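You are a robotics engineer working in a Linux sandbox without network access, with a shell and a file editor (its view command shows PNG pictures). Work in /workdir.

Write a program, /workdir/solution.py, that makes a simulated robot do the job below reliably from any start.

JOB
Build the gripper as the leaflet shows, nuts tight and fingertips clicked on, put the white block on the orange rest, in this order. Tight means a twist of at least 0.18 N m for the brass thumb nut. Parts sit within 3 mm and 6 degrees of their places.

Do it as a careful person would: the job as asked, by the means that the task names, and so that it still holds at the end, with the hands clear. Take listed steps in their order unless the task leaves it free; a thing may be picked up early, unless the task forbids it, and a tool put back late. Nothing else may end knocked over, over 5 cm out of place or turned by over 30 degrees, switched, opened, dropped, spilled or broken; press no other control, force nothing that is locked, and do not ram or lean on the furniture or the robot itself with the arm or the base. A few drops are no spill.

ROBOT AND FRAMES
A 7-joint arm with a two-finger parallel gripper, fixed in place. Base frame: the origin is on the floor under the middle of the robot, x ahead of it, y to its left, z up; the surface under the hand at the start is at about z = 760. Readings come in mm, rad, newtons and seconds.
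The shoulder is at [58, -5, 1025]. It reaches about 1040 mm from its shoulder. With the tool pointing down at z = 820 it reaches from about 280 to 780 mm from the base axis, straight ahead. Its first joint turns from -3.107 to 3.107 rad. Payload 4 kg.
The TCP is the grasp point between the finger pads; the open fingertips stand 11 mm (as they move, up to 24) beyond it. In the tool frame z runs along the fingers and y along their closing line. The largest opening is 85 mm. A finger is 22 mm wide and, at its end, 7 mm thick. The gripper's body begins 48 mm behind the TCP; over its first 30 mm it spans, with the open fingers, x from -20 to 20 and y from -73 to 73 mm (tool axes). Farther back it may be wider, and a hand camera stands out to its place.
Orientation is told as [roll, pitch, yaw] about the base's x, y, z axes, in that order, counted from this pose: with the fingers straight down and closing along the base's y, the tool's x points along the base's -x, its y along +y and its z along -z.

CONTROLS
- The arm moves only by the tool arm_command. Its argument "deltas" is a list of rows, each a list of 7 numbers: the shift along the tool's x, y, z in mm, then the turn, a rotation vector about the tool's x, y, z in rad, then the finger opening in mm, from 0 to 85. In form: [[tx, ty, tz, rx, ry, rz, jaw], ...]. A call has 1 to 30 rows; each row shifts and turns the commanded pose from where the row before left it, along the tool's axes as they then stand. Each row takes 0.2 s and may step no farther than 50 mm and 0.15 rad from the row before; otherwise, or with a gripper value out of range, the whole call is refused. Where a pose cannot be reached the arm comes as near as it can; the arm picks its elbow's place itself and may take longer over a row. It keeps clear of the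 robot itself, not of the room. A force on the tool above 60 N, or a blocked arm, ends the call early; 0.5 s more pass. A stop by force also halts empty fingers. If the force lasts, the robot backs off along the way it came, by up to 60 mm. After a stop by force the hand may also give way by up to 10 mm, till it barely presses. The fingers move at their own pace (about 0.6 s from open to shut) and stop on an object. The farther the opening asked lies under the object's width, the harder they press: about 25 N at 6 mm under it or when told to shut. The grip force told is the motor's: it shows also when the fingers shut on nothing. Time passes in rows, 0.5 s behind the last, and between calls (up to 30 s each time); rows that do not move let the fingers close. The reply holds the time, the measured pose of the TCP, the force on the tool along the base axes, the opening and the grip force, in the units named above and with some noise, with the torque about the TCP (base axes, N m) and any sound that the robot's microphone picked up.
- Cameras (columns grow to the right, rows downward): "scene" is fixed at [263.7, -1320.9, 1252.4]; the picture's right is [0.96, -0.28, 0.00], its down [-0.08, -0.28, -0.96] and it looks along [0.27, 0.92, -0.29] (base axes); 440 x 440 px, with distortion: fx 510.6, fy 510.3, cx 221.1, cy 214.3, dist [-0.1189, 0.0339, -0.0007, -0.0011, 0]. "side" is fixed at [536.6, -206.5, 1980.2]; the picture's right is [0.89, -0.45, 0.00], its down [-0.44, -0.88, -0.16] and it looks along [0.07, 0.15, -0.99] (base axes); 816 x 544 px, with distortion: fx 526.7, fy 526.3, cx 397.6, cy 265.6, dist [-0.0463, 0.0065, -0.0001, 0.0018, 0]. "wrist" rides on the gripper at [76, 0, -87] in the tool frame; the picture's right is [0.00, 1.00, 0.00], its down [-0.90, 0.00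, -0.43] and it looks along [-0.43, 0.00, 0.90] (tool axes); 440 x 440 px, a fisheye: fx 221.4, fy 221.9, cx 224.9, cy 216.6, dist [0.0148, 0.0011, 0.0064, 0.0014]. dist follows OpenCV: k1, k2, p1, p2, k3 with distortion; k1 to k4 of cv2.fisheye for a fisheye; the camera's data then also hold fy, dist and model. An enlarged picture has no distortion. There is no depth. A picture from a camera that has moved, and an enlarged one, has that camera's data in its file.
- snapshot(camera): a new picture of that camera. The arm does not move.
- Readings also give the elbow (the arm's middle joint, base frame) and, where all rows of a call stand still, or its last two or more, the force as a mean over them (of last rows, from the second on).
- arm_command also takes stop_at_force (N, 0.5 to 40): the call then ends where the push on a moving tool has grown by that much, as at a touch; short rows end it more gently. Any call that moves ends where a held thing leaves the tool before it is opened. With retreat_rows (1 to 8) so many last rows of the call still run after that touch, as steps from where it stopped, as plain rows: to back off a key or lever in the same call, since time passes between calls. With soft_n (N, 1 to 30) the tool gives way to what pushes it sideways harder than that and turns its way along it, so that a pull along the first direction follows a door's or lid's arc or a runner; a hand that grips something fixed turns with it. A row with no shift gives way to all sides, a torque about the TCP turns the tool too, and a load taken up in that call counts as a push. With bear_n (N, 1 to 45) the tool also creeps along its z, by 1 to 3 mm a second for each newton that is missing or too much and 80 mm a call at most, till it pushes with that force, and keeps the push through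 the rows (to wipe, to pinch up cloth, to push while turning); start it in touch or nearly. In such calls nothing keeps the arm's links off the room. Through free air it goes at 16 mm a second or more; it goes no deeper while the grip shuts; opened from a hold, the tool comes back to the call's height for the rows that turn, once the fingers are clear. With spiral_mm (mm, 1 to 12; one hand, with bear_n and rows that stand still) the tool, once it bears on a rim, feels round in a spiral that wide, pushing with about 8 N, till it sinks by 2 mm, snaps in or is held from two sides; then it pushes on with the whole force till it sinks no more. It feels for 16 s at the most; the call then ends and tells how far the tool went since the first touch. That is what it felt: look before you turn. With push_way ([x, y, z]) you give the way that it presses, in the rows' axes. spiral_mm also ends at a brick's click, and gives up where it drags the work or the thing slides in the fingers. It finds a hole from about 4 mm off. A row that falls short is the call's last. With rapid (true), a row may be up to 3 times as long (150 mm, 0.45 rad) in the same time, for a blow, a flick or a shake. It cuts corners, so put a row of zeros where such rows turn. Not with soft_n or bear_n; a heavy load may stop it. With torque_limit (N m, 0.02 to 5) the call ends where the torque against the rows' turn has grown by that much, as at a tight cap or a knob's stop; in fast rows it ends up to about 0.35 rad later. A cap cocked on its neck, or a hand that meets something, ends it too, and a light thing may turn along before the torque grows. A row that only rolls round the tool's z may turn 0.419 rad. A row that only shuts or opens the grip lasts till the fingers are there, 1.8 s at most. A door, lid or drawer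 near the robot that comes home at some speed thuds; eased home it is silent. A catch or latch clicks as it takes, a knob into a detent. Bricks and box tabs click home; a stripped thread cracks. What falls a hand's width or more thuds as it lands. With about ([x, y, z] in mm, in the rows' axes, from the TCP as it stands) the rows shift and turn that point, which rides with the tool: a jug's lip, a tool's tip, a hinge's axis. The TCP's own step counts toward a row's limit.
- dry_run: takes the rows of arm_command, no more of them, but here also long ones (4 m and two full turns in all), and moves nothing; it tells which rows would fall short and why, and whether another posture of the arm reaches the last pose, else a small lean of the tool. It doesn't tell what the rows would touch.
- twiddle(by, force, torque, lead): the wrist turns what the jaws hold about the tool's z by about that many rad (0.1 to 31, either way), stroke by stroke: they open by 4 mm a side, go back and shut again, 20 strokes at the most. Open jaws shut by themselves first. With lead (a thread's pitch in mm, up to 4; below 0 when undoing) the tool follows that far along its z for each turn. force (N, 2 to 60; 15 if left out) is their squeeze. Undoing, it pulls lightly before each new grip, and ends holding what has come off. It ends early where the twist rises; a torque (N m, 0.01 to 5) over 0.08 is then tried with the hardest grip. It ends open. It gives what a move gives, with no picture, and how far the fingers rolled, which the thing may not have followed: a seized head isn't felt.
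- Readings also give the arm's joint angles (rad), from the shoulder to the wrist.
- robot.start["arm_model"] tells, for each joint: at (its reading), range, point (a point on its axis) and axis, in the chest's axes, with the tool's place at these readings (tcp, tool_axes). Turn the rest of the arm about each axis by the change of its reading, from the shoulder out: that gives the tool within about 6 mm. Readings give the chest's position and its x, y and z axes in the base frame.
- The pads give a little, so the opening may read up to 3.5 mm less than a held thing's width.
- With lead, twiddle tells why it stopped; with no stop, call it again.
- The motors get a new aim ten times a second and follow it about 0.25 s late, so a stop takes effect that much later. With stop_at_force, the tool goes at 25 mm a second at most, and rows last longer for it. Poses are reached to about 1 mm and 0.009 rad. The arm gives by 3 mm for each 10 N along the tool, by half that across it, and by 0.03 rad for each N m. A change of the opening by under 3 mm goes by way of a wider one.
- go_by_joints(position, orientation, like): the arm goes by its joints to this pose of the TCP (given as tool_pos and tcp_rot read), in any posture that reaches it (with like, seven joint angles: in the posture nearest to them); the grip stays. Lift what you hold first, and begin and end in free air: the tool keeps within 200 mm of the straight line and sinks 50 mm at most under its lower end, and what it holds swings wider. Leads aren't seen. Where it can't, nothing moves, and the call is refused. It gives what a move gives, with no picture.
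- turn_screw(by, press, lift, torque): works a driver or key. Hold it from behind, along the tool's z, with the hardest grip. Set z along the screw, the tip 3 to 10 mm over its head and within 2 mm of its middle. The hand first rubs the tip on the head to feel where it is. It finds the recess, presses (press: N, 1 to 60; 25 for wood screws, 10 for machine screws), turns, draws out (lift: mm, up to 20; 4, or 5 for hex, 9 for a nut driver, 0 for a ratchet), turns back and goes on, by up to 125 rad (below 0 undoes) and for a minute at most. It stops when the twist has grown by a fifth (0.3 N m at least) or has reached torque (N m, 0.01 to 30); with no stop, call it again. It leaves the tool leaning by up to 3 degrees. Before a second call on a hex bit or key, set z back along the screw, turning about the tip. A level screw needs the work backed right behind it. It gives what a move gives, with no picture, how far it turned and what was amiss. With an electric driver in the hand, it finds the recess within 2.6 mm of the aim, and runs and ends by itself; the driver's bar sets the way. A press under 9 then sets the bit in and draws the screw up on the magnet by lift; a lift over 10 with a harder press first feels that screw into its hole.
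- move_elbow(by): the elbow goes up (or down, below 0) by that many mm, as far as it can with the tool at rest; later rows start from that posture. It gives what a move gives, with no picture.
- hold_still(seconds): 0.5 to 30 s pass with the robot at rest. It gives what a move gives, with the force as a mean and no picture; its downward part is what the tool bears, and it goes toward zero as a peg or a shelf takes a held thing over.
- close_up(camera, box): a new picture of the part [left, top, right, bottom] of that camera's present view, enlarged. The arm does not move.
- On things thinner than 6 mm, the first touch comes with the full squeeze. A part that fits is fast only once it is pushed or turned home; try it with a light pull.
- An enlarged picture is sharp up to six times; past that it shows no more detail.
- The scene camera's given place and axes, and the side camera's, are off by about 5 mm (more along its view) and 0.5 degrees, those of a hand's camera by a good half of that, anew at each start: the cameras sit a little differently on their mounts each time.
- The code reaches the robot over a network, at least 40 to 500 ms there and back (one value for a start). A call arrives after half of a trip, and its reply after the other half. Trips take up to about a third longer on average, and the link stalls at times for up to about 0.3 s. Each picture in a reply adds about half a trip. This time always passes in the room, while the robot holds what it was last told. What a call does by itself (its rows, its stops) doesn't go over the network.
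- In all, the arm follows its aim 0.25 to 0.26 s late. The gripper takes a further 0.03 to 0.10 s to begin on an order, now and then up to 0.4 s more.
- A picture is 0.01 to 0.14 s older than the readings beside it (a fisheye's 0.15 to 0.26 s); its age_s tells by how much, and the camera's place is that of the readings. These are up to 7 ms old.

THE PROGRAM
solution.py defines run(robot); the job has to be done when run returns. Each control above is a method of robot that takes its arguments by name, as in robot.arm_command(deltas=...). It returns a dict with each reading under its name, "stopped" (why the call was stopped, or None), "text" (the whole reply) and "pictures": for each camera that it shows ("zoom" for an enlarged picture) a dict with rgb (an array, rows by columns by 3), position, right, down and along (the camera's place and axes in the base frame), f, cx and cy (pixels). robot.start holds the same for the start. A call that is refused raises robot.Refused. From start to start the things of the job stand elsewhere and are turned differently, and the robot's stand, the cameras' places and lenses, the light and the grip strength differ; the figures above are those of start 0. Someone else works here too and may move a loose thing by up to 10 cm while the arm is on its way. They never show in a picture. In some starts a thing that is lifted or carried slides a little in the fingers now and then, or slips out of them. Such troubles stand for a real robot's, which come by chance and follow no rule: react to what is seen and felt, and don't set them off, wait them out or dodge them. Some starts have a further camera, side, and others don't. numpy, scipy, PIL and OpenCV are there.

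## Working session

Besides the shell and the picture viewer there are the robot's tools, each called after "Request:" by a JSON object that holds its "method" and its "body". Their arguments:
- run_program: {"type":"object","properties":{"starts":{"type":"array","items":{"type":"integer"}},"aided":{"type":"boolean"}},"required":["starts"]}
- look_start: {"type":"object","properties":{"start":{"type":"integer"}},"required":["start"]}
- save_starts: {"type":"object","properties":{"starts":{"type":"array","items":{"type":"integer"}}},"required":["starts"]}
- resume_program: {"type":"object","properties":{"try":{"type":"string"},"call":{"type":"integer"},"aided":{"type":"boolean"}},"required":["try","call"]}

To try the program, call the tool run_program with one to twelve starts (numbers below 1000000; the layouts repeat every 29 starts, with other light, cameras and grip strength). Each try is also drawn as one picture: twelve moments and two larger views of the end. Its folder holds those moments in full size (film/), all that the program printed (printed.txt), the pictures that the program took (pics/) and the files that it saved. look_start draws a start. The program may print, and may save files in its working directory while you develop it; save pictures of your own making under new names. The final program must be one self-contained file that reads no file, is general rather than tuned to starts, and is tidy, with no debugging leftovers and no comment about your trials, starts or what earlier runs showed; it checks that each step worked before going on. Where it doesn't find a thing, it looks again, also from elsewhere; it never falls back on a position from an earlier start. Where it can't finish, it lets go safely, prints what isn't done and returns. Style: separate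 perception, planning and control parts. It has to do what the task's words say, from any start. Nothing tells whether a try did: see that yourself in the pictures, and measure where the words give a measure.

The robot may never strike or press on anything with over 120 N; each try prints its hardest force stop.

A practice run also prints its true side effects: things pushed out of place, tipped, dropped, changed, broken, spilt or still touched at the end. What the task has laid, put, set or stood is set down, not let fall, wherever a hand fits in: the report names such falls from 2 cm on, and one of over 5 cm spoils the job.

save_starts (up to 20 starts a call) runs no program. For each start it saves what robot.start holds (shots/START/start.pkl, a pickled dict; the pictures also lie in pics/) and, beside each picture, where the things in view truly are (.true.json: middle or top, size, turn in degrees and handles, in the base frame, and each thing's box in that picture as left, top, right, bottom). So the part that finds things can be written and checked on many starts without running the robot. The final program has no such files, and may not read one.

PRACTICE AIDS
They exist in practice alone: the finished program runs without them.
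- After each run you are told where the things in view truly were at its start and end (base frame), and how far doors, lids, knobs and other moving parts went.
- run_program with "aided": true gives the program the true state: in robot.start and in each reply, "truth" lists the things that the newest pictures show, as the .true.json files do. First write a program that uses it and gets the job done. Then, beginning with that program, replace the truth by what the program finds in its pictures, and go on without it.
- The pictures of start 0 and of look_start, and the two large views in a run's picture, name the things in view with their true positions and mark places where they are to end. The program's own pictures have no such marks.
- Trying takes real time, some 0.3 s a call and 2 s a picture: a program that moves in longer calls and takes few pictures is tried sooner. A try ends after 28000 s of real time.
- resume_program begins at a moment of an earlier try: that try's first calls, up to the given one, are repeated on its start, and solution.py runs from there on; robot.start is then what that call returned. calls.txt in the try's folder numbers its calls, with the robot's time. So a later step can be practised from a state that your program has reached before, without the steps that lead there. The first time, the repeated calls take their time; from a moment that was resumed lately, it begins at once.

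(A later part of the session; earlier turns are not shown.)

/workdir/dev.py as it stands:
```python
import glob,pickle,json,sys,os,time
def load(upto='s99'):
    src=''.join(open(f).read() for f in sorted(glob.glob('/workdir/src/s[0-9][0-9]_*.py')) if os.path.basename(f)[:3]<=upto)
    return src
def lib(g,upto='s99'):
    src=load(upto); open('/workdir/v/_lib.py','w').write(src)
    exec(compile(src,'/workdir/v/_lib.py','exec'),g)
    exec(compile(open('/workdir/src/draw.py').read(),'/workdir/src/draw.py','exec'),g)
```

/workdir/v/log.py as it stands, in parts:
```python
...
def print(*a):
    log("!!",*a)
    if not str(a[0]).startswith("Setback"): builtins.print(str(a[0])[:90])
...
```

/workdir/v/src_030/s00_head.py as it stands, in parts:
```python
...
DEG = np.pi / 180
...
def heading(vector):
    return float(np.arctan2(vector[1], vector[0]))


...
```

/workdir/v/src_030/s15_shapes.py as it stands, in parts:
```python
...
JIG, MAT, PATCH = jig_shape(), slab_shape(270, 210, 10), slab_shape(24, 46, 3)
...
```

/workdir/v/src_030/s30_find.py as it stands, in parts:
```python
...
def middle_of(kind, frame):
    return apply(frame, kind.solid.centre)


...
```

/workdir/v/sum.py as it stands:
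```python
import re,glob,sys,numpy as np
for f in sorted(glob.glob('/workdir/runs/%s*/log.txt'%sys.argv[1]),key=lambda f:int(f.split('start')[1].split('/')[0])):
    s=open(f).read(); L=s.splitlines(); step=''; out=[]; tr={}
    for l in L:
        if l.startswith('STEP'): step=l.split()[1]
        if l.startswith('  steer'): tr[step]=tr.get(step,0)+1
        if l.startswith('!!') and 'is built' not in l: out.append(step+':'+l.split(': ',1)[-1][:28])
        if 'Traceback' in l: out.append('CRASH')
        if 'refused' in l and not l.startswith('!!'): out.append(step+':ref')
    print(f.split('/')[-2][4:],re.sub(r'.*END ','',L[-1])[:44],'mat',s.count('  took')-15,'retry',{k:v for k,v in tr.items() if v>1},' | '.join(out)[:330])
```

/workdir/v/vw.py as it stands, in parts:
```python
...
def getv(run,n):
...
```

Request:
{"method": "run_program", "body": {"starts": [33,37,39,40,41,42,43,44,45,47,35,46], "aided": true}}

```text
start 33: the program ran to its end; ended at 1616 s after 766 calls; force stops 0; side effects: none; picture: runs/030_start33/film.png
truly, at the start (base frame, mm): gripper jig middle [496.0, 100.0, 802.0], turned -91.0 degrees; gripper servo middle [462.0, 580.0, 783.0], turned 75.0 degrees; gear arm middle [561.0, 401.0, 780.0], turned -77.0 degrees; finger link middle [458.0, 430.0, 780.0], turned 33.0 degrees; gripper finger middle [579.0, -139.0, 778.0], turned 86.0 degrees; nylon spacer middle [573.0, -381.0, 770.0], turned 12.0 degrees; gear arm middle [417.0, 335.0, 780.0], turned -65.0 degrees; finger link middle [564.0, 299.0, 780.0], turned -171.0 degrees; gripper finger middle [414.0, -114.0, 778.0], turned 38.0 degrees; nylon spacer middle [543.0, -267.0, 780.0], turned 67.0 degrees; gear cover middle [398.0, -374.0, 770.0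], turned -173.0 degrees; fingertip middle [508.0, -379.0, 771.0], turned 9.0 degrees; brass thumb nut middle [584.0, 496.0, 777.0], turned -161.0 degrees; fingertip middle [549.0, -421.0, 769.0], turned 85.0 degrees; brass thumb nut middle [358.0, 106.0, 767.0], turned -9.0 degrees; white block middle [754.0, 226.0, 883.0]
truly, at the end (base frame, mm): gripper jig middle [495.0, 100.0, 802.0], turned -92.0 degrees; gripper servo middle [515.0, 182.0, 797.0], turned -91.0 degrees; gear arm middle [526.0, 154.0, 822.0], turned -52.0 degrees; finger link middle [469.0, 121.0, 823.0], turned -131.0 degrees; gripper finger middle [536.0, 80.0, 829.0], turned -90.0 degrees; nylon spacer middle [535.0, 220.0, 810.0], turned 91.0 degrees; gear arm middle [467.0, 156.0, 823.0], turned -132.0 degrees; finger link middle [522.0, 119.0, 823.0], turned -52.0 degrees; gripper finger middle [454.0, 83.0, 829.0], turned -92.0 degrees; nylon spacer middle [461.0, 221.0, 810.0], turned 107.0 degrees; gear cover middle [498.0, 182.0, 824.0], turned -92.0 degrees; fingertip middle [464.0, 44.0, 837.0], turned -91.0 degrees; brass thumb nut middle [535.0, 219.0, 842.0], turned 97.0 degrees; fingertip middle [523.0, 41.0, 837.0], turned -92.0 degrees; brass thumb nut middle [461.0, 222.0, 842.0], turned -61.0 degrees; white block middle [494.0, 17.0, 836.0]
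The gripper is built and the block is on its rest.

start 37: the program ran to its end; ended at 2051 s after 930 calls; force stops 0; side effects: white block was dropped, not set down; white block was let fall 10 cm into its place; picture: runs/030_start37/film.png
truly, at the start (base frame, mm): gripper jig middle [556.0, 81.0, 802.0], turned -96.0 degrees; gripper servo middle [431.0, 378.0, 793.0], turned 158.0 degrees; gear arm middle [627.0, 414.0, 780.0], turned 55.0 degrees; finger link middle [522.0, 504.0, 780.0], turned 106.0 degrees; gripper finger middle [556.0, -150.0, 778.0], turned 15.0 degrees; nylon spacer middle [501.0, -209.0, 780.0], turned 156.0 degrees; gear arm middle [434.0, 432.0, 780.0], turned 177.0 degrees; finger link middle [474.0, 568.0, 770.0], turned 1.0 degrees; gripper finger middle [483.0, -381.0, 774.0], turned 3.0 degrees; nylon spacer middle [459.0, -313.0, 780.0], turned -111.0 degrees; gear cover middle [632.0, -403.0, 770.0], turned 71.0 degrees; fingertip middle [578.0, -252.0, 778.0], turned 139.0 degrees; brass thumb nut middle [596.0, 511.0, 777.0], turned -53.0 degrees; fingertip middle [427.0, 229.0, 769.0], turned 49.0 degrees; brass thumb nut middle [653.0, 264.0, 767.0], turned 23.0 degrees; white block middle [783.0, 246.0, 883.0]
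truly, at the end (base frame, mm): gripper jig middle [556.0, 81.0, 802.0], turned -96.0 degrees; gripper servo middle [583.0, 162.0, 797.0], turned -96.0 degrees; gear arm middle [592.0, 133.0, 822.0], turned -57.0 degrees; finger link middle [531.0, 104.0, 823.0], turned -137.0 degrees; gripper finger middle [595.0, 58.0, 829.0], turned -96.0 degrees; nylon spacer middle [532.0, 205.0, 810.0], turned 122.0 degrees; gear arm middle [532.0, 140.0, 823.0], turned -137.0 degrees; finger link middle [585.0, 98.0, 823.0], turned -57.0 degrees; gripper finger middle [513.0, 68.0, 829.0], turned -96.0 degrees; nylon spacer middle [605.0, 198.0, 810.0], turned 176.0 degrees; gear cover middle [565.0, 163.0, 824.0], turned -96.0 degrees; fingertip middle [578.0, -252.0, 778.0], turned 139.0 degrees; brass thumb nut middle [606.0, 197.0, 842.0], turned -145.0 degrees; fingertip middle [427.0, 229.0, 769.0], turned 49.0 degrees; brass thumb nut middle [653.0, 264.0, 767.0], turned 23.0 degrees; white block middle [766.0, 193.0, 768.0]
Stopped: fitting the thumb nut did not work out.
Not done: the thumb nut is not fitted; the fingertip is not fitted; the fingertip is not f

start 39: the program ran to its end; ended at 1978 s after 1028 calls; force stops 0; side effects: white block was dropped, not set down; white block was let fall 12 cm into its place; picture: runs/030_start39/film.png
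truly, at the start (base frame, mm): gripper jig middle [461.0, 34.0, 802.0], turned -93.0 degrees; gripper servo middle [486.0, 387.0, 793.0], turned -150.0 degrees; gear arm middle [392.0, 519.0, 770.0], turned -18.0 degrees; finger link middle [522.0, 445.0, 780.0], turned -4.0 degrees; gripper finger middle [521.0, -210.0, 778.0], turned 111.0 degrees; nylon spacer middle [471.0, -450.0, 770.0], turned -153.0 degrees; gear arm middle [373.0, 340.0, 780.0], turned 126.0 degrees; finger link middle [516.0, 489.0, 780.0], turned 176.0 degrees; gripper finger middle [381.0, -311.0, 778.0], turned 5.0 degrees; nylon spacer middle [550.0, -437.0, 770.0], turned 31.0 degrees; gear cover middle [385.0, -416.0, 773.0], turned -173.0 degrees; fingertip middle [322.0, -105.0, 769.0], turned 95.0 degrees; brass thumb nut middle [550.0, 238.0, 767.0], turned -108.0 degrees; fingertip middle [308.0, -189.0, 769.0], turned -105.0 degrees; brass thumb nut middle [507.0, 283.0, 777.0], turned -84.0 degrees; white block middle [695.0, 177.0, 883.0]
truly, at the end (base frame, mm): gripper jig middle [461.0, 34.0, 802.0], turned -93.0 degrees; gripper servo middle [484.0, 116.0, 797.0], turned -93.0 degrees; gear arm middle [494.0, 88.0, 822.0], turned -53.0 degrees; finger link middle [436.0, 56.0, 823.0], turned -133.0 degrees; gripper finger middle [501.0, 15.0, 829.0], turned -95.0 degrees; nylon spacer middle [431.0, 157.0, 810.0], turned -66.0 degrees; gear arm middle [435.0, 92.0, 823.0], turned -133.0 degrees; finger link middle [489.0, 53.0, 823.0], turned -53.0 degrees; gripper finger middle [420.0, 19.0, 829.0], turned -94.0 degrees; nylon spacer middle [505.0, 153.0, 810.0], turned -72.0 degrees; gear cover middle [466.0, 117.0, 824.0], turned -93.0 degrees; fingertip middle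 [486.0, -23.0, 837.0], turned -94.0 degrees; brass thumb nut middle [505.0, 153.0, 842.0], turned -24.0 degrees; fingertip middle [429.0, -21.0, 838.0], turned -93.0 degrees; brass thumb nut middle [431.0, 157.0, 842.0], turned 58.0 degrees; white block middle [678.0, 139.0, 768.0]
Stopped: fitting the white block did not work out.
Not done: the white block is not fitted.

start 40: the program ran to its end; ended at 1506 s after 795 calls; force stops 0; side effects: none; picture: runs/030_start40/film.png
truly, at the start (base frame, mm): gripper jig middle [565.0, 40.0, 802.0], turned -90.0 degrees; gripper servo middle [582.0, 209.0, 783.0], turned 1.0 degrees; gear arm middle [395.0, 319.0, 770.0], turned 95.0 degrees; finger link middle [429.0, 401.0, 780.0], turned -173.0 degrees; gripper finger middle [569.0, -309.0, 778.0], turned 36.0 degrees; nylon spacer middle [659.0, -216.0, 768.0], turned 92.0 degrees; gear arm middle [574.0, 310.0, 780.0], turned -11.0 degrees; finger link middle [437.0, 513.0, 770.0], turned -6.0 degrees; gripper finger middle [421.0, -79.0, 768.0], turned 48.0 degrees; nylon spacer middle [641.0, -153.0, 770.0], turned 8.0 degrees; gear cover middle [440.0, -352.0, 774.0], turned 179.0 degrees; fingertip middle [457.0, -186.0, 778.0], turned -177.0 degrees; brass thumb nut middle [647.0, 441.0, 769.0], turned 147.0 degrees; fingertip middle [400.0, -191.0, 769.0], turned -177.0 degrees; brass thumb nut middle [646.0, 352.0, 769.0], turned -103.0 degrees; white block middle [771.0, 176.0, 883.0]
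truly, at the end (base frame, mm): gripper jig middle [565.0, 40.0, 802.0], turned -90.0 degrees; gripper servo middle [583.0, 123.0, 797.0], turned -90.0 degrees; gear arm middle [595.0, 95.0, 822.0], turned -50.0 degrees; finger link middle [592.0, 60.0, 823.0], turned -50.0 degrees; gripper finger middle [606.0, 21.0, 829.0], turned -91.0 degrees; nylon spacer middle [602.0, 162.0, 810.0], turned 154.0 degrees; gear arm middle [535.0, 96.0, 823.0], turned -131.0 degrees; finger link middle [538.0, 61.0, 823.0], turned -131.0 degrees; gripper finger middle [523.0, 23.0, 829.0], turned -90.0 degrees; nylon spacer middle [529.0, 161.0, 810.0], turned 176.0 degrees; gear cover middle [566.0, 122.0, 824.0], turned -90.0 degrees; fingertip middle [535.0, -16.0, 837.0], turned 89.0 degrees; brass thumb nut middle [602.0, 161.0, 842.0], turned 87.0 degrees; fingertip middle [593.0, -18.0, 837.0], turned 89.0 degrees; brass thumb nut middle [528.0, 161.0, 842.0], turned 175.0 degrees; white block middle [566.0, -42.0, 836.0]
The gripper is built and the block is on its rest.

start 41: the program ran to its end; ended at 1590 s after 894 calls; force stops 0; side effects: none; picture: runs/030_start41/film.png
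truly, at the start (base frame, mm): gripper jig middle [413.0, 74.0, 802.0], turned -88.0 degrees; gripper servo middle [338.0, 387.0, 793.0], turned -108.0 degrees; gear arm middle [277.0, 135.0, 770.0], turned 51.0 degrees; finger link middle [249.0, 402.0, 770.0], turned -85.0 degrees; gripper finger middle [441.0, -175.0, 778.0], turned -83.0 degrees; nylon spacer middle [438.0, -299.0, 780.0], turned -29.0 degrees; gear arm middle [351.0, 608.0, 776.0], turned -158.0 degrees; finger link middle [400.0, 461.0, 780.0], turned -12.0 degrees; gripper finger middle [367.0, -185.0, 778.0], turned -83.0 degrees; nylon spacer middle [461.0, -428.0, 770.0], turned 159.0 degrees; gear cover middle [302.0, -359.0, 774.0], turned 155.0 degrees; fingertip middle [300.0, 49.0, 769.0], turned -157.0 degrees; brass thumb nut middle [487.0, 391.0, 773.0], turned 79.0 degrees; fingertip middle [282.0, -150.0, 778.0], turned -21.0 degrees; brass thumb nut middle [461.0, 495.0, 777.0], turned -49.0 degrees; white block middle [682.0, 220.0, 883.0]
truly, at the end (base frame, mm): gripper jig middle [413.0, 74.0, 802.0], turned -88.0 degrees; gripper servo middle [428.0, 158.0, 797.0], turned -88.0 degrees; gear arm middle [441.0, 131.0, 822.0], turned -48.0 degrees; finger link middle [385.0, 93.0, 823.0], turned -129.0 degrees; gripper finger middle [455.0, 58.0, 829.0], turned -88.0 degrees; nylon spacer middle [371.0, 193.0, 810.0], turned -93.0 degrees; gear arm middle [380.0, 129.0, 823.0], turned -129.0 degrees; finger link middle [438.0, 95.0, 823.0], turned -48.0 degrees; gripper finger middle [371.0, 55.0, 829.0], turned -88.0 degrees; nylon spacer middle [445.0, 196.0, 810.0], turned 12.0 degrees; gear cover middle [410.0, 157.0, 824.0], turned -88.0 degrees; fingertip middle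 [444.0, 19.0, 837.0], turned -88.0 degrees; brass thumb nut middle [372.0, 194.0, 842.0], turned -171.0 degrees; fingertip middle [385.0, 17.0, 837.0], turned 92.0 degrees; brass thumb nut middle [446.0, 196.0, 842.0], turned 95.0 degrees; white block middle [415.0, -7.0, 836.0]
The gripper is built and the block is on its rest.

start 42: the program ran to its end; ended at 1636 s after 885 calls; force stops 0; side effects: none; picture: runs/030_start42/film.png
truly, at the start (base frame, mm): gripper jig middle [465.0, 90.0, 802.0], turned -90.0 degrees; gripper servo middle [377.0, 585.0, 783.0], turned 76.0 degrees; gear arm middle [360.0, 490.0, 780.0], turned 179.0 degrees; finger link middle [310.0, 249.0, 770.0], turned -40.0 degrees; gripper finger middle [515.0, -418.0, 768.0], turned 154.0 degrees; nylon spacer middle [349.0, -77.0, 770.0], turned 178.0 degrees; gear arm middle [471.0, 558.0, 770.0], turned 1.0 degrees; finger link middle [546.0, 312.0, 776.0], turned -73.0 degrees; gripper finger middle [417.0, -172.0, 778.0], turned -40.0 degrees; nylon spacer middle [327.0, -211.0, 780.0], turned -43.0 degrees; gear cover middle [333.0, -320.0, 774.0], turned -96.0 degrees; fingertip middle [534.0, -221.0, 778.0], turned -64.0 degrees; brass thumb nut middle [301.0, 34.0, 767.0], turned 135.0 degrees; fingertip middle [515.0, -118.0, 778.0], turned -25.0 degrees; brass thumb nut middle [357.0, 87.0, 767.0], turned -132.0 degrees; white block middle [726.0, 251.0, 883.0]
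truly, at the end (base frame, mm): gripper jig middle [465.0, 90.0, 802.0], turned -90.0 degrees; gripper servo middle [483.0, 174.0, 797.0], turned -90.0 degrees; gear arm middle [495.0, 146.0, 822.0], turned -49.0 degrees; finger link middle [438.0, 111.0, 823.0], turned -131.0 degrees; gripper finger middle [507.0, 73.0, 829.0], turned -90.0 degrees; nylon spacer middle [428.0, 212.0, 810.0], turned -12.0 degrees; gear arm middle [435.0, 146.0, 823.0], turned -131.0 degrees; finger link middle [492.0, 111.0, 823.0], turned -49.0 degrees; gripper finger middle [423.0, 74.0, 829.0], turned -90.0 degrees; nylon spacer middle [502.0, 212.0, 810.0], turned 173.0 degrees; gear cover middle [465.0, 173.0, 824.0], turned -90.0 degrees; fingertip middle [435.0, 35.0, 837.0], turned 90.0 degrees; brass thumb nut middle [428.0, 211.0, 842.0], turned -135.0 degrees; fingertip middle [495.0, 34.0, 837.0], turned 90.0 degrees; brass thumb nut middle [502.0, 211.0, 842.0], turned -31.0 degrees; white block middle [466.0, 9.0, 836.0]
The gripper is built and the block is on its rest.

start 43: the program ran to its end; ended at 5467 s after 2385 calls; force stops 0; side effects: none; picture: runs/030_start43/film.png
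truly, at the start (base frame, mm): gripper jig middle [515.0, 140.0, 802.0], turned -90.0 degrees; gripper servo middle [522.0, 425.0, 793.0], turned 160.0 degrees; gear arm middle [391.0, 432.0, 780.0], turned -80.0 degrees; finger link middle [569.0, 518.0, 780.0], turned 83.0 degrees; gripper finger middle [406.0, -187.0, 778.0], turned 11.0 degrees; nylon spacer middle [531.0, -80.0, 780.0], turned 49.0 degrees; gear arm middle [387.0, 586.0, 780.0], turned 67.0 degrees; finger link middle [536.0, 337.0, 780.0], turned -81.0 degrees; gripper finger middle [381.0, -297.0, 778.0], turned 34.0 degrees; nylon spacer middle [596.0, -215.0, 768.0], turned -89.0 degrees; gear cover middle [583.0, -382.0, 764.0], turned -38.0 degrees; fingertip middle [366.0, -107.0, 775.0], turned 179.0 degrees; brass thumb nut middle [389.0, 221.0, 767.0], turned 89.0 degrees; fingertip middle [408.0, 66.0, 769.0], turned -107.0 degrees; brass thumb nut middle [473.0, 613.0, 767.0], turned 41.0 degrees; white block middle [740.0, 303.0, 883.0]
truly, at the end (base frame, mm): gripper jig middle [515.0, 140.0, 802.0], turned -90.0 degrees; gripper servo middle [532.0, 224.0, 797.0], turned -90.0 degrees; gear arm middle [583.0, 324.0, 780.0], turned -45.0 degrees; finger link middle [570.0, 518.0, 780.0], turned 83.0 degrees; gripper finger middle [406.0, -187.0, 778.0], turned 11.0 degrees; nylon spacer middle [531.0, -80.0, 780.0], turned 49.0 degrees; gear arm middle [388.0, 586.0, 780.0], turned 67.0 degrees; finger link middle [537.0, 337.0, 780.0], turned -81.0 degrees; gripper finger middle [381.0, -297.0, 778.0], turned 34.0 degrees; nylon spacer middle [596.0, -215.0, 768.0], turned -89.0 degrees; gear cover middle [583.0, -382.0, 764.0], turned -38.0 degrees; fingertip middle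 [366.0, -107.0, 775.0], turned 179.0 degrees; brass thumb nut middle [389.0, 221.0, 767.0], turned 89.0 degrees; fingertip middle [408.0, 66.0, 769.0], turned -107.0 degrees; brass thumb nut middle [473.0, 613.0, 767.0], turned 41.0 degrees; white block middle [740.0, 303.0, 883.0]
Stopped: fitting the gear arm with seven teeth did not work out.
Not done: the gear arm with seven teeth is not fitted; the gear arm with six teeth is not

start 44: the program ran to its end; ended at 2151 s after 1126 calls; force stops 0; side effects: none; picture: runs/030_start44/film.png
truly, at the start (base frame, mm): gripper jig middle [415.0, 90.0, 802.0], turned -90.0 degrees; gripper servo middle [517.0, 468.0, 770.0], turned 109.0 degrees; gear arm middle [502.0, 547.0, 770.0], turned -78.0 degrees; finger link middle [268.0, 542.0, 770.0], turned -120.0 degrees; gripper finger middle [427.0, -169.0, 778.0], turned -86.0 degrees; nylon spacer middle [361.0, -93.0, 770.0], turned -155.0 degrees; gear arm middle [279.0, 234.0, 776.0], turned -107.0 degrees; finger link middle [376.0, 535.0, 780.0], turned 92.0 degrees; gripper finger middle [241.0, -65.0, 768.0], turned -50.0 degrees; nylon spacer middle [262.0, -389.0, 770.0], turned 66.0 degrees; gear cover middle [328.0, -245.0, 774.0], turned 24.0 degrees; fingertip middle [481.0, -252.0, 773.0], turned -86.0 degrees; brass thumb nut middle [415.0, 305.0, 777.0], turned -102.0 degrees; fingertip middle [268.0, 90.0, 769.0], turned -5.0 degrees; brass thumb nut middle [263.0, 462.0, 769.0], turned 146.0 degrees; white block middle [699.0, 216.0, 883.0]
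truly, at the end (base frame, mm): gripper jig middle [415.0, 90.0, 802.0], turned -90.0 degrees; gripper servo middle [433.0, 173.0, 797.0], turned -90.0 degrees; gear arm middle [445.0, 145.0, 822.0], turned -50.0 degrees; finger link middle [388.0, 110.0, 823.0], turned -129.0 degrees; gripper finger middle [456.0, 72.0, 829.0], turned -91.0 degrees; nylon spacer middle [378.0, 212.0, 810.0], turned -5.0 degrees; gear arm middle [385.0, 146.0, 823.0], turned -129.0 degrees; finger link middle [442.0, 110.0, 823.0], turned -50.0 degrees; gripper finger middle [375.0, 72.0, 829.0], turned -90.0 degrees; nylon spacer middle [451.0, 212.0, 810.0], turned 105.0 degrees; gear cover middle [415.0, 172.0, 824.0], turned -90.0 degrees; fingertip middle [443.0, 34.0, 838.0], turned -92.0 degrees; brass thumb nut middle [452.0, 211.0, 842.0], turned 175.0 degrees; fingertip middle [387.0, 33.0, 838.0], turned -90.0 degrees; brass thumb nut middle [378.0, 211.0, 842.0], turned 132.0 degrees; white block middle [416.0, 8.0, 836.0]
The gripper is built and the block is on its rest.

start 45: the program ran to its end; ended at 1645 s after 867 calls; force stops 0; side effects: none; picture: runs/030_start45/film.png
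truly, at the start (base frame, mm): gripper jig middle [465.0, 137.0, 802.0], turned -91.0 degrees; gripper servo middle [517.0, 511.0, 793.0], turned -134.0 degrees; gear arm middle [417.0, 420.0, 780.0], turned -157.0 degrees; finger link middle [477.0, 322.0, 780.0], turned 166.0 degrees; gripper finger middle [315.0, -17.0, 768.0], turned 92.0 degrees; nylon spacer middle [453.0, -109.0, 780.0], turned -92.0 degrees; gear arm middle [324.0, 526.0, 780.0], turned 103.0 degrees; finger link middle [393.0, 541.0, 780.0], turned -97.0 degrees; gripper finger middle [522.0, -222.0, 778.0], turned 161.0 degrees; nylon spacer middle [409.0, -102.0, 780.0], turned 100.0 degrees; gear cover middle [496.0, -388.0, 764.0], turned 25.0 degrees; fingertip middle [388.0, -337.0, 771.0], turned -153.0 degrees; brass thumb nut middle [543.0, 367.0, 773.0], turned 88.0 degrees; fingertip middle [301.0, -228.0, 769.0], turned -73.0 degrees; brass thumb nut middle [309.0, 387.0, 769.0], turned -23.0 degrees; white block middle [811.0, 264.0, 883.0]
truly, at the end (base frame, mm): gripper jig middle [465.0, 138.0, 802.0], turned -91.0 degrees; gripper servo middle [484.0, 220.0, 797.0], turned -91.0 degrees; gear arm middle [495.0, 192.0, 822.0], turned -51.0 degrees; finger link middle [439.0, 159.0, 823.0], turned -132.0 degrees; gripper finger middle [506.0, 119.0, 829.0], turned -91.0 degrees; nylon spacer middle [430.0, 260.0, 810.0], turned 17.0 degrees; gear arm middle [436.0, 194.0, 823.0], turned -132.0 degrees; finger link middle [492.0, 157.0, 823.0], turned -51.0 degrees; gripper finger middle [423.0, 121.0, 829.0], turned -91.0 degrees; nylon spacer middle [505.0, 257.0, 810.0], turned -46.0 degrees; gear cover middle [467.0, 220.0, 824.0], turned -92.0 degrees; fingertip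 middle [435.0, 82.0, 837.0], turned 89.0 degrees; brass thumb nut middle [431.0, 259.0, 842.0], turned 139.0 degrees; fingertip middle [493.0, 80.0, 837.0], turned 89.0 degrees; brass thumb nut middle [505.0, 258.0, 842.0], turned -113.0 degrees; white block middle [463.0, 55.0, 836.0]
The gripper is built and the block is on its rest.

start 47: the program ran to its end; ended at 2491 s after 1113 calls; force stops 0; side effects: none; picture: runs/030_start47/film.png
truly, at the start (base frame, mm): gripper jig middle [448.0, 92.0, 802.0], turned -94.0 degrees; gripper servo middle [566.0, 375.0, 770.0], turned 141.0 degrees; gear arm middle [492.0, 434.0, 780.0], turned -175.0 degrees; finger link middle [514.0, 525.0, 780.0], turned -174.0 degrees; gripper finger middle [492.0, -213.0, 778.0], turned -93.0 degrees; nylon spacer middle [423.0, -307.0, 780.0], turned 153.0 degrees; gear arm middle [441.0, 333.0, 780.0], turned -159.0 degrees; finger link middle [316.0, 391.0, 777.0], turned 110.0 degrees; gripper finger middle [427.0, -166.0, 778.0], turned -88.0 degrees; nylon spacer middle [376.0, -192.0, 780.0], turned -148.0 degrees; gear cover middle [404.0, -398.0, 770.0], turned -84.0 degrees; fingertip middle [555.0, -266.0, 769.0], turned 87.0 degrees; brass thumb nut middle [306.0, 470.0, 767.0], turned 164.0 degrees; fingertip middle [320.0, 35.0, 769.0], turned 37.0 degrees; brass thumb nut middle [472.0, 565.0, 767.0], turned -81.0 degrees; white block middle [669.0, 237.0, 883.0]
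truly, at the end (base frame, mm): gripper jig middle [447.0, 92.0, 802.0], turned -94.0 degrees; gripper servo middle [471.0, 174.0, 797.0], turned -94.0 degrees; gear arm middle [481.0, 145.0, 822.0], turned -55.0 degrees; finger link middle [422.0, 114.0, 823.0], turned -135.0 degrees; gripper finger middle [486.0, 70.0, 829.0], turned -95.0 degrees; nylon spacer middle [423.0, -307.0, 780.0], turned 153.0 degrees; gear arm middle [422.0, 150.0, 823.0], turned -135.0 degrees; finger link middle [475.0, 109.0, 823.0], turned -55.0 degrees; gripper finger middle [410.0, -4.0, 807.0], turned -119.0 degrees; nylon spacer middle [376.0, -192.0, 780.0], turned -148.0 degrees; gear cover middle [404.0, -398.0, 770.0], turned -84.0 degrees; fingertip middle [555.0, -266.0, 769.0], turned 87.0 degrees; brass thumb nut middle [306.0, 470.0, 767.0], turned 164.0 degrees; fingertip middle [320.0, 35.0, 769.0], turned 37.0 degrees; brass thumb nut middle [472.0, 565.0, 767.0], turned -81.0 degrees; white block middle [669.0, 237.0, 883.0]
Stopped: fitting the right finger did not work out.
Not done: the right finger is not fitted; the spacer is not fitted; the spacer is not fitt

start 35: the program ran to its end; ended at 2055 s after 1039 calls; force stops 0; side effects: none; picture: runs/030_start35/film.png
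truly, at the start (base frame, mm): gripper jig middle [515.0, 140.0, 802.0], turned -90.0 degrees; gripper servo middle [635.0, 533.0, 770.0], turned 98.0 degrees; gear arm middle [600.0, 390.0, 777.0], turned 135.0 degrees; finger link middle [369.0, 553.0, 779.0], turned -25.0 degrees; gripper finger middle [362.0, -56.0, 774.0], turned 110.0 degrees; nylon spacer middle [572.0, -353.0, 770.0], turned 65.0 degrees; gear arm middle [487.0, 513.0, 780.0], turned 95.0 degrees; finger link middle [404.0, 288.0, 770.0], turned -113.0 degrees; gripper finger middle [489.0, -326.0, 768.0], turned 168.0 degrees; nylon spacer middle [456.0, -156.0, 780.0], turned -162.0 degrees; gear cover middle [428.0, -232.0, 774.0], turned 90.0 degrees; fingertip middle [507.0, -230.0, 778.0], turned 83.0 degrees; brass thumb nut middle [490.0, 385.0, 777.0], turned 44.0 degrees; fingertip middle [389.0, 40.0, 769.0], turned -120.0 degrees; brass thumb nut middle [592.0, 604.0, 767.0], turned 63.0 degrees; white block middle [752.0, 274.0, 883.0]
truly, at the end (base frame, mm): gripper jig middle [515.0, 140.0, 802.0], turned -90.0 degrees; gripper servo middle [534.0, 223.0, 797.0], turned -90.0 degrees; gear arm middle [545.0, 196.0, 822.0], turned -50.0 degrees; finger link middle [488.0, 160.0, 823.0], turned -131.0 degrees; gripper finger middle [556.0, 123.0, 829.0], turned -89.0 degrees; nylon spacer middle [553.0, 261.0, 810.0], turned -59.0 degrees; gear arm middle [485.0, 196.0, 823.0], turned -131.0 degrees; finger link middle [542.0, 160.0, 823.0], turned -50.0 degrees; gripper finger middle [474.0, 122.0, 829.0], turned -89.0 degrees; nylon spacer middle [479.0, 261.0, 810.0], turned -81.0 degrees; gear cover middle [515.0, 222.0, 824.0], turned -90.0 degrees; fingertip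 middle [544.0, 84.0, 837.0], turned -90.0 degrees; brass thumb nut middle [552.0, 261.0, 842.0], turned -17.0 degrees; fingertip middle [487.0, 84.0, 837.0], turned 90.0 degrees; brass thumb nut middle [478.0, 261.0, 842.0], turned 131.0 degrees; white block middle [516.0, 59.0, 836.0]
The gripper is built and the block is on its rest.

start 46: the program ran to its end; ended at 1465 s after 718 calls; force stops 0; side effects: gripper finger far on the floor; picture: runs/030_start46/film.png
truly, at the start (base frame, mm): gripper jig middle [522.0, 45.0, 802.0], turned -92.0 degrees; gripper servo middle [470.0, 285.0, 793.0], turned 54.0 degrees; gear arm middle [374.0, 307.0, 781.0], turned -21.0 degrees; finger link middle [439.0, 469.0, 780.0], turned 113.0 degrees; gripper finger middle [341.0, -290.0, 768.0], turned 103.0 degrees; nylon spacer middle [604.0, -428.0, 770.0], turned -83.0 degrees; gear arm middle [599.0, 459.0, 770.0], turned 102.0 degrees; finger link middle [508.0, 529.0, 770.0], turned -39.0 degrees; gripper finger middle [362.0, 18.0, 768.0], turned -118.0 degrees; nylon spacer middle [503.0, -115.0, 768.0], turned 5.0 degrees; gear cover middle [414.0, -425.0, 772.0], turned 1.0 degrees; fingertip middle [506.0, -435.0, 771.0], turned 167.0 degrees; brass thumb nut middle [409.0, 183.0, 767.0], turned 99.0 degrees; fingertip middle [492.0, -187.0, 778.0], turned 96.0 degrees; brass thumb nut middle [404.0, 113.0, 767.0], turned 157.0 degrees; white block middle [723.0, 168.0, 883.0]
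truly, at the end (base frame, mm): gripper jig middle [522.0, 45.0, 802.0], turned -92.0 degrees; gripper servo middle [543.0, 127.0, 797.0], turned -92.0 degrees; gear arm middle [554.0, 100.0, 822.0], turned -52.0 degrees; finger link middle [496.0, 67.0, 823.0], turned -132.0 degrees; gripper finger middle [155.0, -293.0, 8.0], turned 54.0 degrees; nylon spacer middle [604.0, -428.0, 770.0], turned -83.0 degrees; gear arm middle [495.0, 102.0, 823.0], turned -131.0 degrees; finger link middle [549.0, 64.0, 823.0], turned -52.0 degrees; gripper finger middle [362.0, 18.0, 768.0], turned -118.0 degrees; nylon spacer middle [503.0, -115.0, 768.0], turned 5.0 degrees; gear cover middle [414.0, -425.0, 772.0], turned 1.0 degrees; fingertip middle [506.0, -435.0, 771.0], turned 167.0 degrees; brass thumb nut middle [409.0, 183.0, 767.0], turned 99.0 degrees; fingertip middle [492.0, -187.0, 778.0], turned 96.0 degrees; brass thumb nut middle [404.0, 113.0, 767.0], turned 157.0 degrees; white block middle [723.0, 168.0, 883.0]
Stopped: fitting the left finger did not work out.
Not done: the left finger is not fitted; the right finger is not fitted; the spacer is not
```

```bash
cd /workdir; python v/sum.py 030 | cut -c1-260
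```

```text
start33 call 766 clock 1616 real 3090 cpu 271 mat 6 retry {} 2:forced. | 8:forced. | 14:forced.
start35 call 1039 clock 2055 real 4439 cpu 988 mat 12 retry {} 4:forced. | 7:forced. | 11:forced. | 12:forced. | 13:forced. | 14:forced.
start37 call 930 clock 2051 real 3318 cpu 247 mat -4 retry {} 11:no thumb nut was found. | 11:no thumb nut was found. | 11:no thumb nut was found. | 11:fitting the thumb nut did no | 11:the thumb nut is not fitted;
start39 call 1028 clock 1978 real 3999 cpu 575 mat 1 retry {} 8:it is no longer where it was | 11:forced. | 14:no white block was found. | 14:forced. | 14:the fingers did not get a go | 14:the fingers did not get a go | 14:the fingers did not get a go | 14:the
start40 call 795 clock 1506 real 3091 cpu 347 mat 5 retry {'9': 2, '10': 2} 5:forced. | 8:the arm did not get where it | 10:forced.
start41 call 894 clock 1590 real 3136 cpu 212 mat 8 retry {} :ref | :ref | 3:it is no longer where it was | 3:the arm did not get where it | 5:forced. | 6:forced. | 8:forced. | 8:the fingers did not get a go | 11:the arm did not get where it | 14:the fingers d
start42 call 885 clock 1636 real 3206 cpu 252 mat 7 retry {} 0:forced. | 2:forced. | 6:forced. | 8:it is no longer where it was | 8:forced. | 9:forced.
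start43 call 2385 clock 5466 real 7704 cpu 1679 mat -13 retry {} 1:forced. | 1:it is no longer where it was | 1:it is no longer where it was | 1:it is no longer where it was | 1:it is no longer where it was | 1:it is no longer where it was | 1:it cannot be bro
start44 call 1126 clock 2151 real 4897 cpu 1212 mat 12 retry {} :ref | :ref | 4:forced. | 4:it is no longer where it was | 9:forced. | 9:it caught on the jig. | 9:it caught on the jig. | 9:it caught on the jig. | 9:the arm did not get where it | 11:the arm did
start45 call 867 clock 1645 real 3078 cpu 242 mat 8 retry {} 0:forced. | 6:forced. | 7:forced. | 8:forced. | 8:it slipped out of the finger | 8:the arm did not get where it | 12:the arm did not get where it | 14:forced.
start46 call 718 clock 1465 real 2673 cpu 322 mat -7 retry {} 2:forced. | 3:it slipped out of the finger | 3:the arm did not get where it | 5:forced. | 5:no left finger was found. | 5:no left finger was found. | 5:no left finger was found. | 5:fitting the left
start47 call 1113 clock 2490 real 4026 cpu 560 mat -1 retry {} 0:forced. | 0:ref | 1:forced. | 2:it is no longer where it was | 2:forced. | 4:forced. | 5:forced. | 6:forced. | 6:no right finger was found. | 6:no right finger was found. | 6:no right finger was 
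```

```bash
cd /workdir; awk '/STEP 1 /,0' runs/030_start43/log.txt | cut -c1-230 | head -90
```

```text
STEP 1 seven call 87 clock 186 real 475 cpu 64
  id v24 link g0.75 [ 536.  336.  781.] t0 err[-0.3 -0.5  0.7] tilt0 2s
  id v26 seven g0.68 [ 390.  432.  781.] t0 err[-1.1 -0.3  0.7] tilt0 2s
  to_seat 0.4(g0.3 s0.1 e0.0) w13 o24/20 lean 0/0 1s
  confirm v28 d[-0.1  0.3  0. ] r[ 0.  0. -0.] err[-0.8 -0.1  0.7] tilt0
  took w12.7 g29
  DROP [-144.3   -5.3  104.1]
!! Setback in fitting the gear arm with seven teeth: forced.
  inspect v30 g0.09 d[-0.8  0.3 -0. ] r[ 0.   0.  -1.7] err[ -13.  -124.9   37.7] tilt23
  onjig v32 
  id v35 seven g0.67 [ 556.  320.  785.] t23 err[-1.1 -0.7 -0.2] tilt23 3s
  id v37 link g0.23 [ 566.  301.  781.] t0 err[ 30.2 -35.5   1. ] tilt0 2s
  to_seat None
  to_mat None
  drag (array([-193.8,    2.4,   58.3]), array([-32.8,  -3.5,  -0. ])) 23s
  id v39 link g0.23 [ 558.  358.  786.] t82 err[ 22.4  21.2   6.4] tilt0 1s
  id v41 six g0.75 [ 387.  586.  781.] t0 err[-0.4 -0.3  0.7] tilt0 2s
  id v43 link g0.56 [ 569.  518.  781.] t0 err[-0.3 -0.1  0.7] tilt0 2s
  id v45 left finger g0.63 [ 406. -188.  779.] t0 err[-0.1 -0.8  0.6] tilt0 4s
  id v47 link g0.16 [ 620.  186.  782.] t103 err[  83.8 -151.4    2.4] tilt0 2s
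  id v49 right finger g0.74 [ 380. -297.  779.] t0 err[-1.1 -0.3  0.6] tilt0 3s
  id v51 seven g0.09 [ 783.  498.  768.] t116 err[225.4 177.9 -16.4] tilt25 1s
  id v53 link g0.18 [ 685.   42.  770.] t97 err[ 149.1 -294.8  -10.1] tilt0 2s
survey v62 cover 0.84; left finger 0.64; seven 0.63; right finger 0.69; six 0.70; link 0.67; link 0.69; thumb nut 0.88; fingertip 0.83; thumb nut 0.87; spacer 0.75; fingertip 0.63; spacer 0.71; right finger 0.39; servo 0.37; link 
  id v63 seven g0.74 [ 557.  320.  783.] t25 err[-0.8  0.1 -0.7] tilt25 3s
  id v65 link g0.61 [ 536.  336.  781.] t0 err[-0.4 -0.8  0.7] tilt0 2s
  id v67 seven g0.10 [ 511.  263.  792.] t59 err[-47.1 -56.5   8.2] tilt25 3s
  to_seat None
  to_mat 4.7(g2.0 s1.7 e1.1) w6 o17/13 lean 6/30 6s
!! Setback in fitting the gear arm with seven teeth: it is no longer where it was seen.
  inspect v71 g0.08 d[-0.8  0.4 -0. ] r[ 0.   0.  -1.6] err[ -13.9 -123.9   38.7] tilt25
  onjig v73 
  id v76 seven g0.77 [ 557.  320.  784.] t25 err[-0.8  0.  -0.4] tilt25 2s
  id v78 link g0.63 [ 535.  336.  781.] t0 err[-0.6 -0.7  0.7] tilt0 2s
  to_seat None
  to_mat None
  drag (array([-199.7,   14.6,   55. ]), array([-23.2,  52.1,   0. ])) 23s
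  id v80 seven g0.13 [ 582.  352.  880.] t96 err[  13.9   27.8  100.3] tilt0 1s
  id v82 six g0.76 [ 387.  586.  781.] t0 err[-0.2 -0.3  0.7] tilt0 1s
  id v84 right finger g0.72 [ 380. -297.  779.] t0 err[-1.  -0.4  0.6] tilt0 2s
  id v86 link g0.06 [ 632.  220.  803.] t81 err[  96.2 -116.6   22.6] tilt0 1s
  id v88 left finger g0.68 [ 406. -188.  779.] t0 err[-0.3 -0.9  0.6] tilt0 1s
  id v90 seven g0.10 [ 541. -322.  772.] t106 err[ -26.9 -645.5   -8.4] tilt0 1s
  id v92 link g0.11 [ 307.  229.  787.] t92 err[-229.3 -107.8    7.1] tilt0 1s
  id v94 link g0.08 [ 323.  156.  786.] t82 err[-212.8 -180.6    6.4] tilt0 1s
survey v103 cover 0.84; seven 0.71; left finger 0.58; right finger 0.67; six 0.70; link 0.75; link 0.64; fingertip 0.73; thumb nut 0.88; thumb nut 0.87; spacer 0.76; fingertip 0.62; spacer 0.63; right finger 0.44; spacer 0.66; spa
  id v104 seven g0.70 [ 568.  324.  781.] t0 err[-0.3 -0.1  0.7] tilt0 3s
  id v106 link g0.75 [ 535.  336.  781.] t0 err[-0.6 -0.8  0.7] tilt0 2s
  to_seat None
  to_mat None
  drag (array([-219.1,   47. ,   41.9]), array([-7.5, 35.2,  0. ])) 35s
   #384 arm_com {'stop_at_force': 3} z802.0 F [-0.1 -0.4  0.9] Tz 0.00 w0.1 g23 stopped in row 24: FORCE 
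  id v108 seven g0.05 [ 587.  365.  872.] t116 err[ 17.8  40.7  92. ] tilt0 2s
  id v110 link g0.15 [ 307.  258.  802.] t26 err[-228.5  -79.2   22.2] tilt0 2s
  id v112 seven g0.11 [ 541. -322.  771.] t106 err[ -27.9 -645.5   -8.9] tilt0 2s
  id v114 six g0.74 [ 387.  586.  781.] t0 err[-0.4 -0.1  0.7] tilt0 3s
  id v116 right finger g0.72 [ 380. -297.  779.] t0 err[-1.  -0.3  0.6] tilt0 3s
  id v118 link g0.26 [ 682.   43.  768.] t105 err[ 146.  -294.   -11.6] tilt0 2s
  id v120 link g0.18 [ 333. -312.  782.] t0 err[-203.1 -648.9    1.5] tilt0 2s
  id v122 link g0.55 [ 569.  518.  781.] t0 err[-0.3 -0.   0.7] tilt0 2s
survey v131 cover 0.84; left finger 0.63; right finger 0.59; six 0.69; seven 0.66; link 0.78; link 0.61; thumb nut 0.89; fingertip 0.83; thumb nut 0.86; left finger 0.44; fingertip 0.62; spacer 0.75; spacer 0.73; right finger 0.39
  id v132 seven g0.69 [ 568.  324.  781.] t0 err[-0.6 -0.4  0.7] tilt0 2s
  id v134 link g0.76 [ 535.  336.  781.] t0 err[-0.6 -0.9  0.7] tilt0 2s
  id v136 seven g0.72 [ 568.  323.  781.] t0 err[-0.6 -0.7  0.7] tilt0 2s
  onjig v138 
  to_seat None
  to_mat None
  drag (array([-225.6,   44.1,   41.9]), array([-0., 39.,  0.])) 26s
   #498 arm_com {'stop_at_force': 3} z801.7 F [ 0.6  0.3  0.4] Tz -0.01 w0.0 g24 stopped in row 24: FORCE 
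  id v141 seven g0.08 [ 563.  351.  911.] t103 err[ -7.5  27.  131.2] tilt0 1s
  id v143 six g0.75 [ 387.  586.  781.] t0 err[-0.2 -0.4  0.7] tilt0 1s
  id v145 seven g0.11 [ 541. -322.  771.] t106 err[ -29.9 -645.7   -8.9] tilt0 2s
  id v147 seven g0.09 [ 278.  219.  778.] t90 err[-293.3 -104.7   -2.3] tilt0 2s
  id v149 left finger g0.70 [ 406. -188.  779.] t0 err[-0.4 -0.7  0.6] tilt0 1s
  id v151 link g0.06 [ 301. -280.  770.] t88 err[-234.8 -617.2  -10.4] tilt0 1s
  id v153 link g0.63 [ 569.  518.  779.] t1 err[-0.5  0.  -1.3] tilt0 1s
  id v155 link g0.55 [ 569.  518.  781.] t0 err[-0.1  0.2  0.7] tilt0 1s
survey v164 cover 0.84; left finger 0.65; seven 0.71; right finger 0.67; six 0.69; link 0.76; thumb nut 0.88; fingertip 0.82; thumb nut 0.87; link 0.52; fingertip 0.63; spacer 0.74; spacer 0.72; right finger 0.39; servo 0.37; link
  id v165 seven g0.71 [ 570.  324.  781.] t0 err[-1.   0.1  0.7] tilt0 3s
  id v167 link g0.76 [ 536.  336.  781.] t0 err[-0.3 -0.8  0.7] tilt0 2s
  to_seat None
  to_mat None
  drag (array([-220.7,   38.2,   41.9]), array([-7.5, 35.2,  0. ])) 33s
   #598 arm_com {'stop_at_force': 3} z802.0 F [-1.5  0.2  0.3] Tz 0.01 w0.0 g23 stopped in row 24: FORCE 
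  id v169 link g0.10 [ 600.  307.  882.] t78 err[ 64.2 -30.  101.7] tilt0 2s
  id v171 six g0.73 [ 387.  586.  781.] t0 err[-0.1 -0.4  0.7] tilt0 2s
  id v173 seven g0.11 [ 541. -322.  771.] t106 err[ -32.9 -646.5   -8.7] tilt0 2s
  id v175 right finger g0.75 [ 380. -297.  779.] t0 err[-1.  -0.4  0.6] tilt0 2s
  id v177 left finger g0.68 [ 406. -188.  779.] t0 err[-0.2 -0.7  0.6] tilt0 2s
  id v179 link g0.16 [ 664.  504.  774.] t70 err[ 94.6 -13.9  -5.9] tilt0 2s
```

```bash
cd /workdir; head -20 runs/030_start43/log.txt | cut -c1-700; cat v/vw.py; cat > v/n1.py <<'E'
from vw import *
v=getv('030_start43',104); B=v.B
print(B.jig[:3,3])
for s,f in B.ground.slabs: print(s is MAT, s.high, f[:3,3], heading(f[:3,0])/DEG)
for x in B.glimpsed+B.examined: print(x.kind.name, x.grade, middle_of(x.kind,x.frame).round())
E
./py v/n1.py
```

```text
cal [ 514.4  139.7  757.5] -90.05 [-0.1 -2.2 -1.1] [0.63, 0.62, 0.63, 0.66, 0.59]
   #22 arm_com {'stop_at_force': 3} z852.2 F [ 0.1 -0.4  0.6] Tz -0.02 w0.1 g20 stopped in row 13: FORCE 
   #25 arm_com {'stop_at_force': 3} z852.1 F [ 0.2  0.1 -0.6] Tz 0.00 w0.1 g21 stopped in row 7: FORCE; 
cal [ 514.4  139.7  760.2] -90.04 [-0.1 -1.1 -3.5] [0.63, 0.61, 0.63, 0.66, 0.59]
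survey v16 cover 0.84; left finger 0.64; servo 0.58; right finger 0.60; six 0.70; link 0.77; link 0.66; thumb nut 0.89; fingertip 0.73; thumb nut 0.87; seven 0.44; spacer 0.75; fingertip 0.63; right finger 0.46; spacer 0.73; spacer 0.65; servo 0.37; link 0.44; right finger 0.38; spacer 0.55; spacer 0.46; link 0.38; link 0.38; spacer 0.46; link 0.38; spacer 0.40; thumb nut 0.40; left finger 0.32; link 0.41; link 0.37; servo 0.32; right finger 0.33; thumb nut 0.34; link 0.33; link 0.32; spacer 0.34; servo 0.31; spacer 0.33; spacer 0.32; spacer 0.32; link 0.30; white block 0.73 [array([ 270.,  120.,  229.])]
STEP 0 servo call 58 clock 104 real 373 cpu 56
  id v17 servo g0.61 [ 522.  424.  793.] t0 err[-0.2 -0.7  0. ] tilt0 2s
  to_seat 0.4(g-0.0 s0.0 e0.4) w20 o31/27 lean 0/0 3s
  confirm v19 d[ 0.2 -0.2  0. ] r[ 0. -0.  0.] err[-0.3 -0.5  0. ] tilt0
  took w20.0 g28
  hand v20 g0.61 d [-0.1  0.   0.1] r [-0.2 -0.1  0.1] err[-0.3 -0.3  0.2] tilt0 aim d[ 0.1 -0.7 -0.3] r[ 0.3 -0.   0.2]
  steer [-0.   0.2  0.1]
  slide [-0.1  0.2 -0.4] F [ 0.1 -1.3  1.9]
  hand v21 g0.57 d [ 0.  -0.1  0.1] r [-0.  0. -0.] err[-0.1 -0.9 -0.6] tilt0 aim d[ 0.4 -0.5 -1.4] r[ 0.  -0.2  0.3]
  inspect v22 g0.49 d[-0.2 -0.5 -0. ] r[ 0.   0.  -0.7] err[-0.  -1.1  0. ] tilt0
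STEP 1 seven call 87 clock 186 real 475 cpu 64
  id v24 link g0.75 [ 536.  336.  781.] t0 err[-0.3 -0.5  0.7] tilt0 2s
  id v26 seven g0.68 [ 390.  432.  781.] t0 err[-1.1 -0.3  0.7] tilt0 2s
  to_seat 0.4(g0.3 s0.1 e0.0) w13 o24/20 lean 0/0 1s
  confirm v28 d[-0.1  0.3  0. ] r[ 0.  0. -0.] err[-0.8 -0.1  0.7] tilt0
import dev; from dev import *; dev.lib(globals())
np.set_printoptions(precision=1,suppress=True,linewidth=200)
KN={k.name:k for k in KINDS}
def getv(run,n):
    run=glob.glob('/workdir/runs/'+run+'*')[0] if not os.path.isdir('/workdir/runs/'+run) else '/workdir/runs/'+run
    z=pickle.load(open('%s/vw/%d.pkl'%(run,n),'rb')); S=z['state']; t=z['told']
    B=Bench(); d=lambda l:[Sighting(KN[s[0]],*s[1:]) for s in l]
    B.jig=S['jig']; B.ground.table_z=S['tz']; B.ground.slabs=[(MAT if h is None else slab_shape(2*h[0],2*h[1],h[2]),f) for h,f in S['slabs']]
    B.seated,B.glimpsed,B.examined=d(S['seated']),d(S['glimpsed']),d(S['examined'])
    v=View(dict(rgb=cv2.imdecode(z['jpg'],1),f=z['f'],cx=z['cx'],cy=z['cy'],position=t[:3,3],right=t[:3,0],down=t[:3,1],along=t[:3,2]),z['mount'],B.assembly()+B.cartons())
    v.tool=z['tool']; v.blockers.append((hand_shape(int(round(z['width']))),v.tool)); v.B=B; v.S=S; v.truth=z['truth']; v.n=n
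    return v
if __name__=='__main__':
    ims=[]; k=float(os.environ.get('K',1))
    for a in sys.argv[2:]:
        run,n=(a.split(':') if ':' in a else (sys.argv[1],a)); n=n.rstrip('r'); v=getv(run,int(n)); B=v.B
        items=[(p.kind.solid,p.frame) for p in B.glimpsed+B.examined]
        if v.S['load']: items.append((KN[v.S['load'][0]].solid,v.tool@v.S['load'][1]))
        elif B.jig is not None and len(B.seated)<len(STEPS) and length((v.tool[:3,3]-B.jig[:3,3])[:2])<170: items.append((STEPS[len(B.seated)].kind.solid,B.jig@STEPS[len(B.seated)].seat))
        im=overlay(v,[] if a.endswith('r') else items,k=1); s=480*k/max(im.shape[:2]); ims.append(label(cv2.resize(im,None,fx=s,fy=s,interpolation=cv2.INTER_AREA),a))
    sheet(ims,min(len(ims),int(os.environ.get('N',3))),'v/a.png')
[514.4 139.7 760.2]
True [135. 105.  10.] [ 479.2 -175.2  760.2] -89.9197489878549
True [135. 105.  10.] [479.1 454.5 760.2] -90.00721748517581
False [135.   60.  114.5] [739.  302.6 760.2] 7.394785603632192
cover 0.8355525276847039 [ 583. -382.  766.]
gear arm with seven teeth 0.707365804302579 [568. 323. 781.]
left finger 0.575008269986634 [ 406. -190.  784.]
right finger 0.6713943454012147 [ 380. -297.  780.]
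gear arm with six teeth 0.695809751930891 [387. 586. 781.]
link 0.7523899414028482 [535. 336. 782.]
link 0.6373521175962756 [568. 518. 781.]
fingertip 0.7336175051160558 [408.  66. 776.]
thumb nut 0.8848471598802881 [388. 219. 769.]
thumb nut 0.8700238171233403 [473. 613. 768.]
spacer 0.7559889573088395 [530. -80. 780.]
fingertip 0.6162868085904406 [ 366. -109.  776.]
spacer 0.6287138215539225 [ 596. -216.  770.]
right finger 0.4350972989997204 [790. 497. 780.]
spacer 0.6638312997674736 [ 736. -235.  771.]
spacer 0.6746423502718357 [ 706. -207.  771.]
right finger 0.3913298083451713 [ 673. -164.  781.]
servo 0.3720524568147064 [519. -18. 783.]
spacer 0.5771183865604633 [663. 548. 769.]
link 0.4091099862234802 [ 330. -262.  781.]
left finger 0.35194328222564103 [322. -24. 774.]
gear arm with seven teeth 0.4112464914127161 [305. 239. 783.]
gear arm with seven teeth 0.4044223730338946 [ 537. -322.  777.]
spacer 0.5077925729376354 [776.  31. 769.]
link 0.3960315817178953 [684.  41. 781.]
spacer 0.4787601106093411 [728.  32. 769.]
left finger 0.33435478989145506 [ 338. -187.  786.]
link 0.3815143050342991 [327. 156. 782.]
spacer 0.4356324067085886 [761. 551. 769.]
link 0.3771142425421355 [326.  15. 784.]
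thumb nut 0.38944997180333785 [ 651. -400.  773.]
gear arm with seven teeth 0.34810434132061024 [ 340. -311.  782.]
gear arm with seven teeth 0.3512113273489396 [685.  56. 778.]
servo 0.321341352780366 [315. 267. 790.]
link 0.34397427129209085 [304. 219. 781.]
link 0.3298178419089978 [468. 285. 781.]
spacer 0.37155077627122846 [ 639. -438.  771.]
gear arm with seven teeth 0.32970493669282996 [ 300. -297.  778.]
spacer 0.36320923617369105 [ 304. -248.  771.]
link 0.3218914560742065 [548.  -8. 780.]
link 0.3135444855798913 [298. -80. 779.]
thumb nut 0.3219171660311951 [ 654. -416.  773.]
spacer 0.3261697761099248 [384. 522. 780.]
gear arm with seven teeth 0.30813621000223435 [574. 526. 788.]
spacer 0.3162252243052389 [749. 565. 772.]
spacer 0.3060400968438472 [ 766. -326.  769.]
white block 0.7264815198279048 [739. 303. 883.]
```

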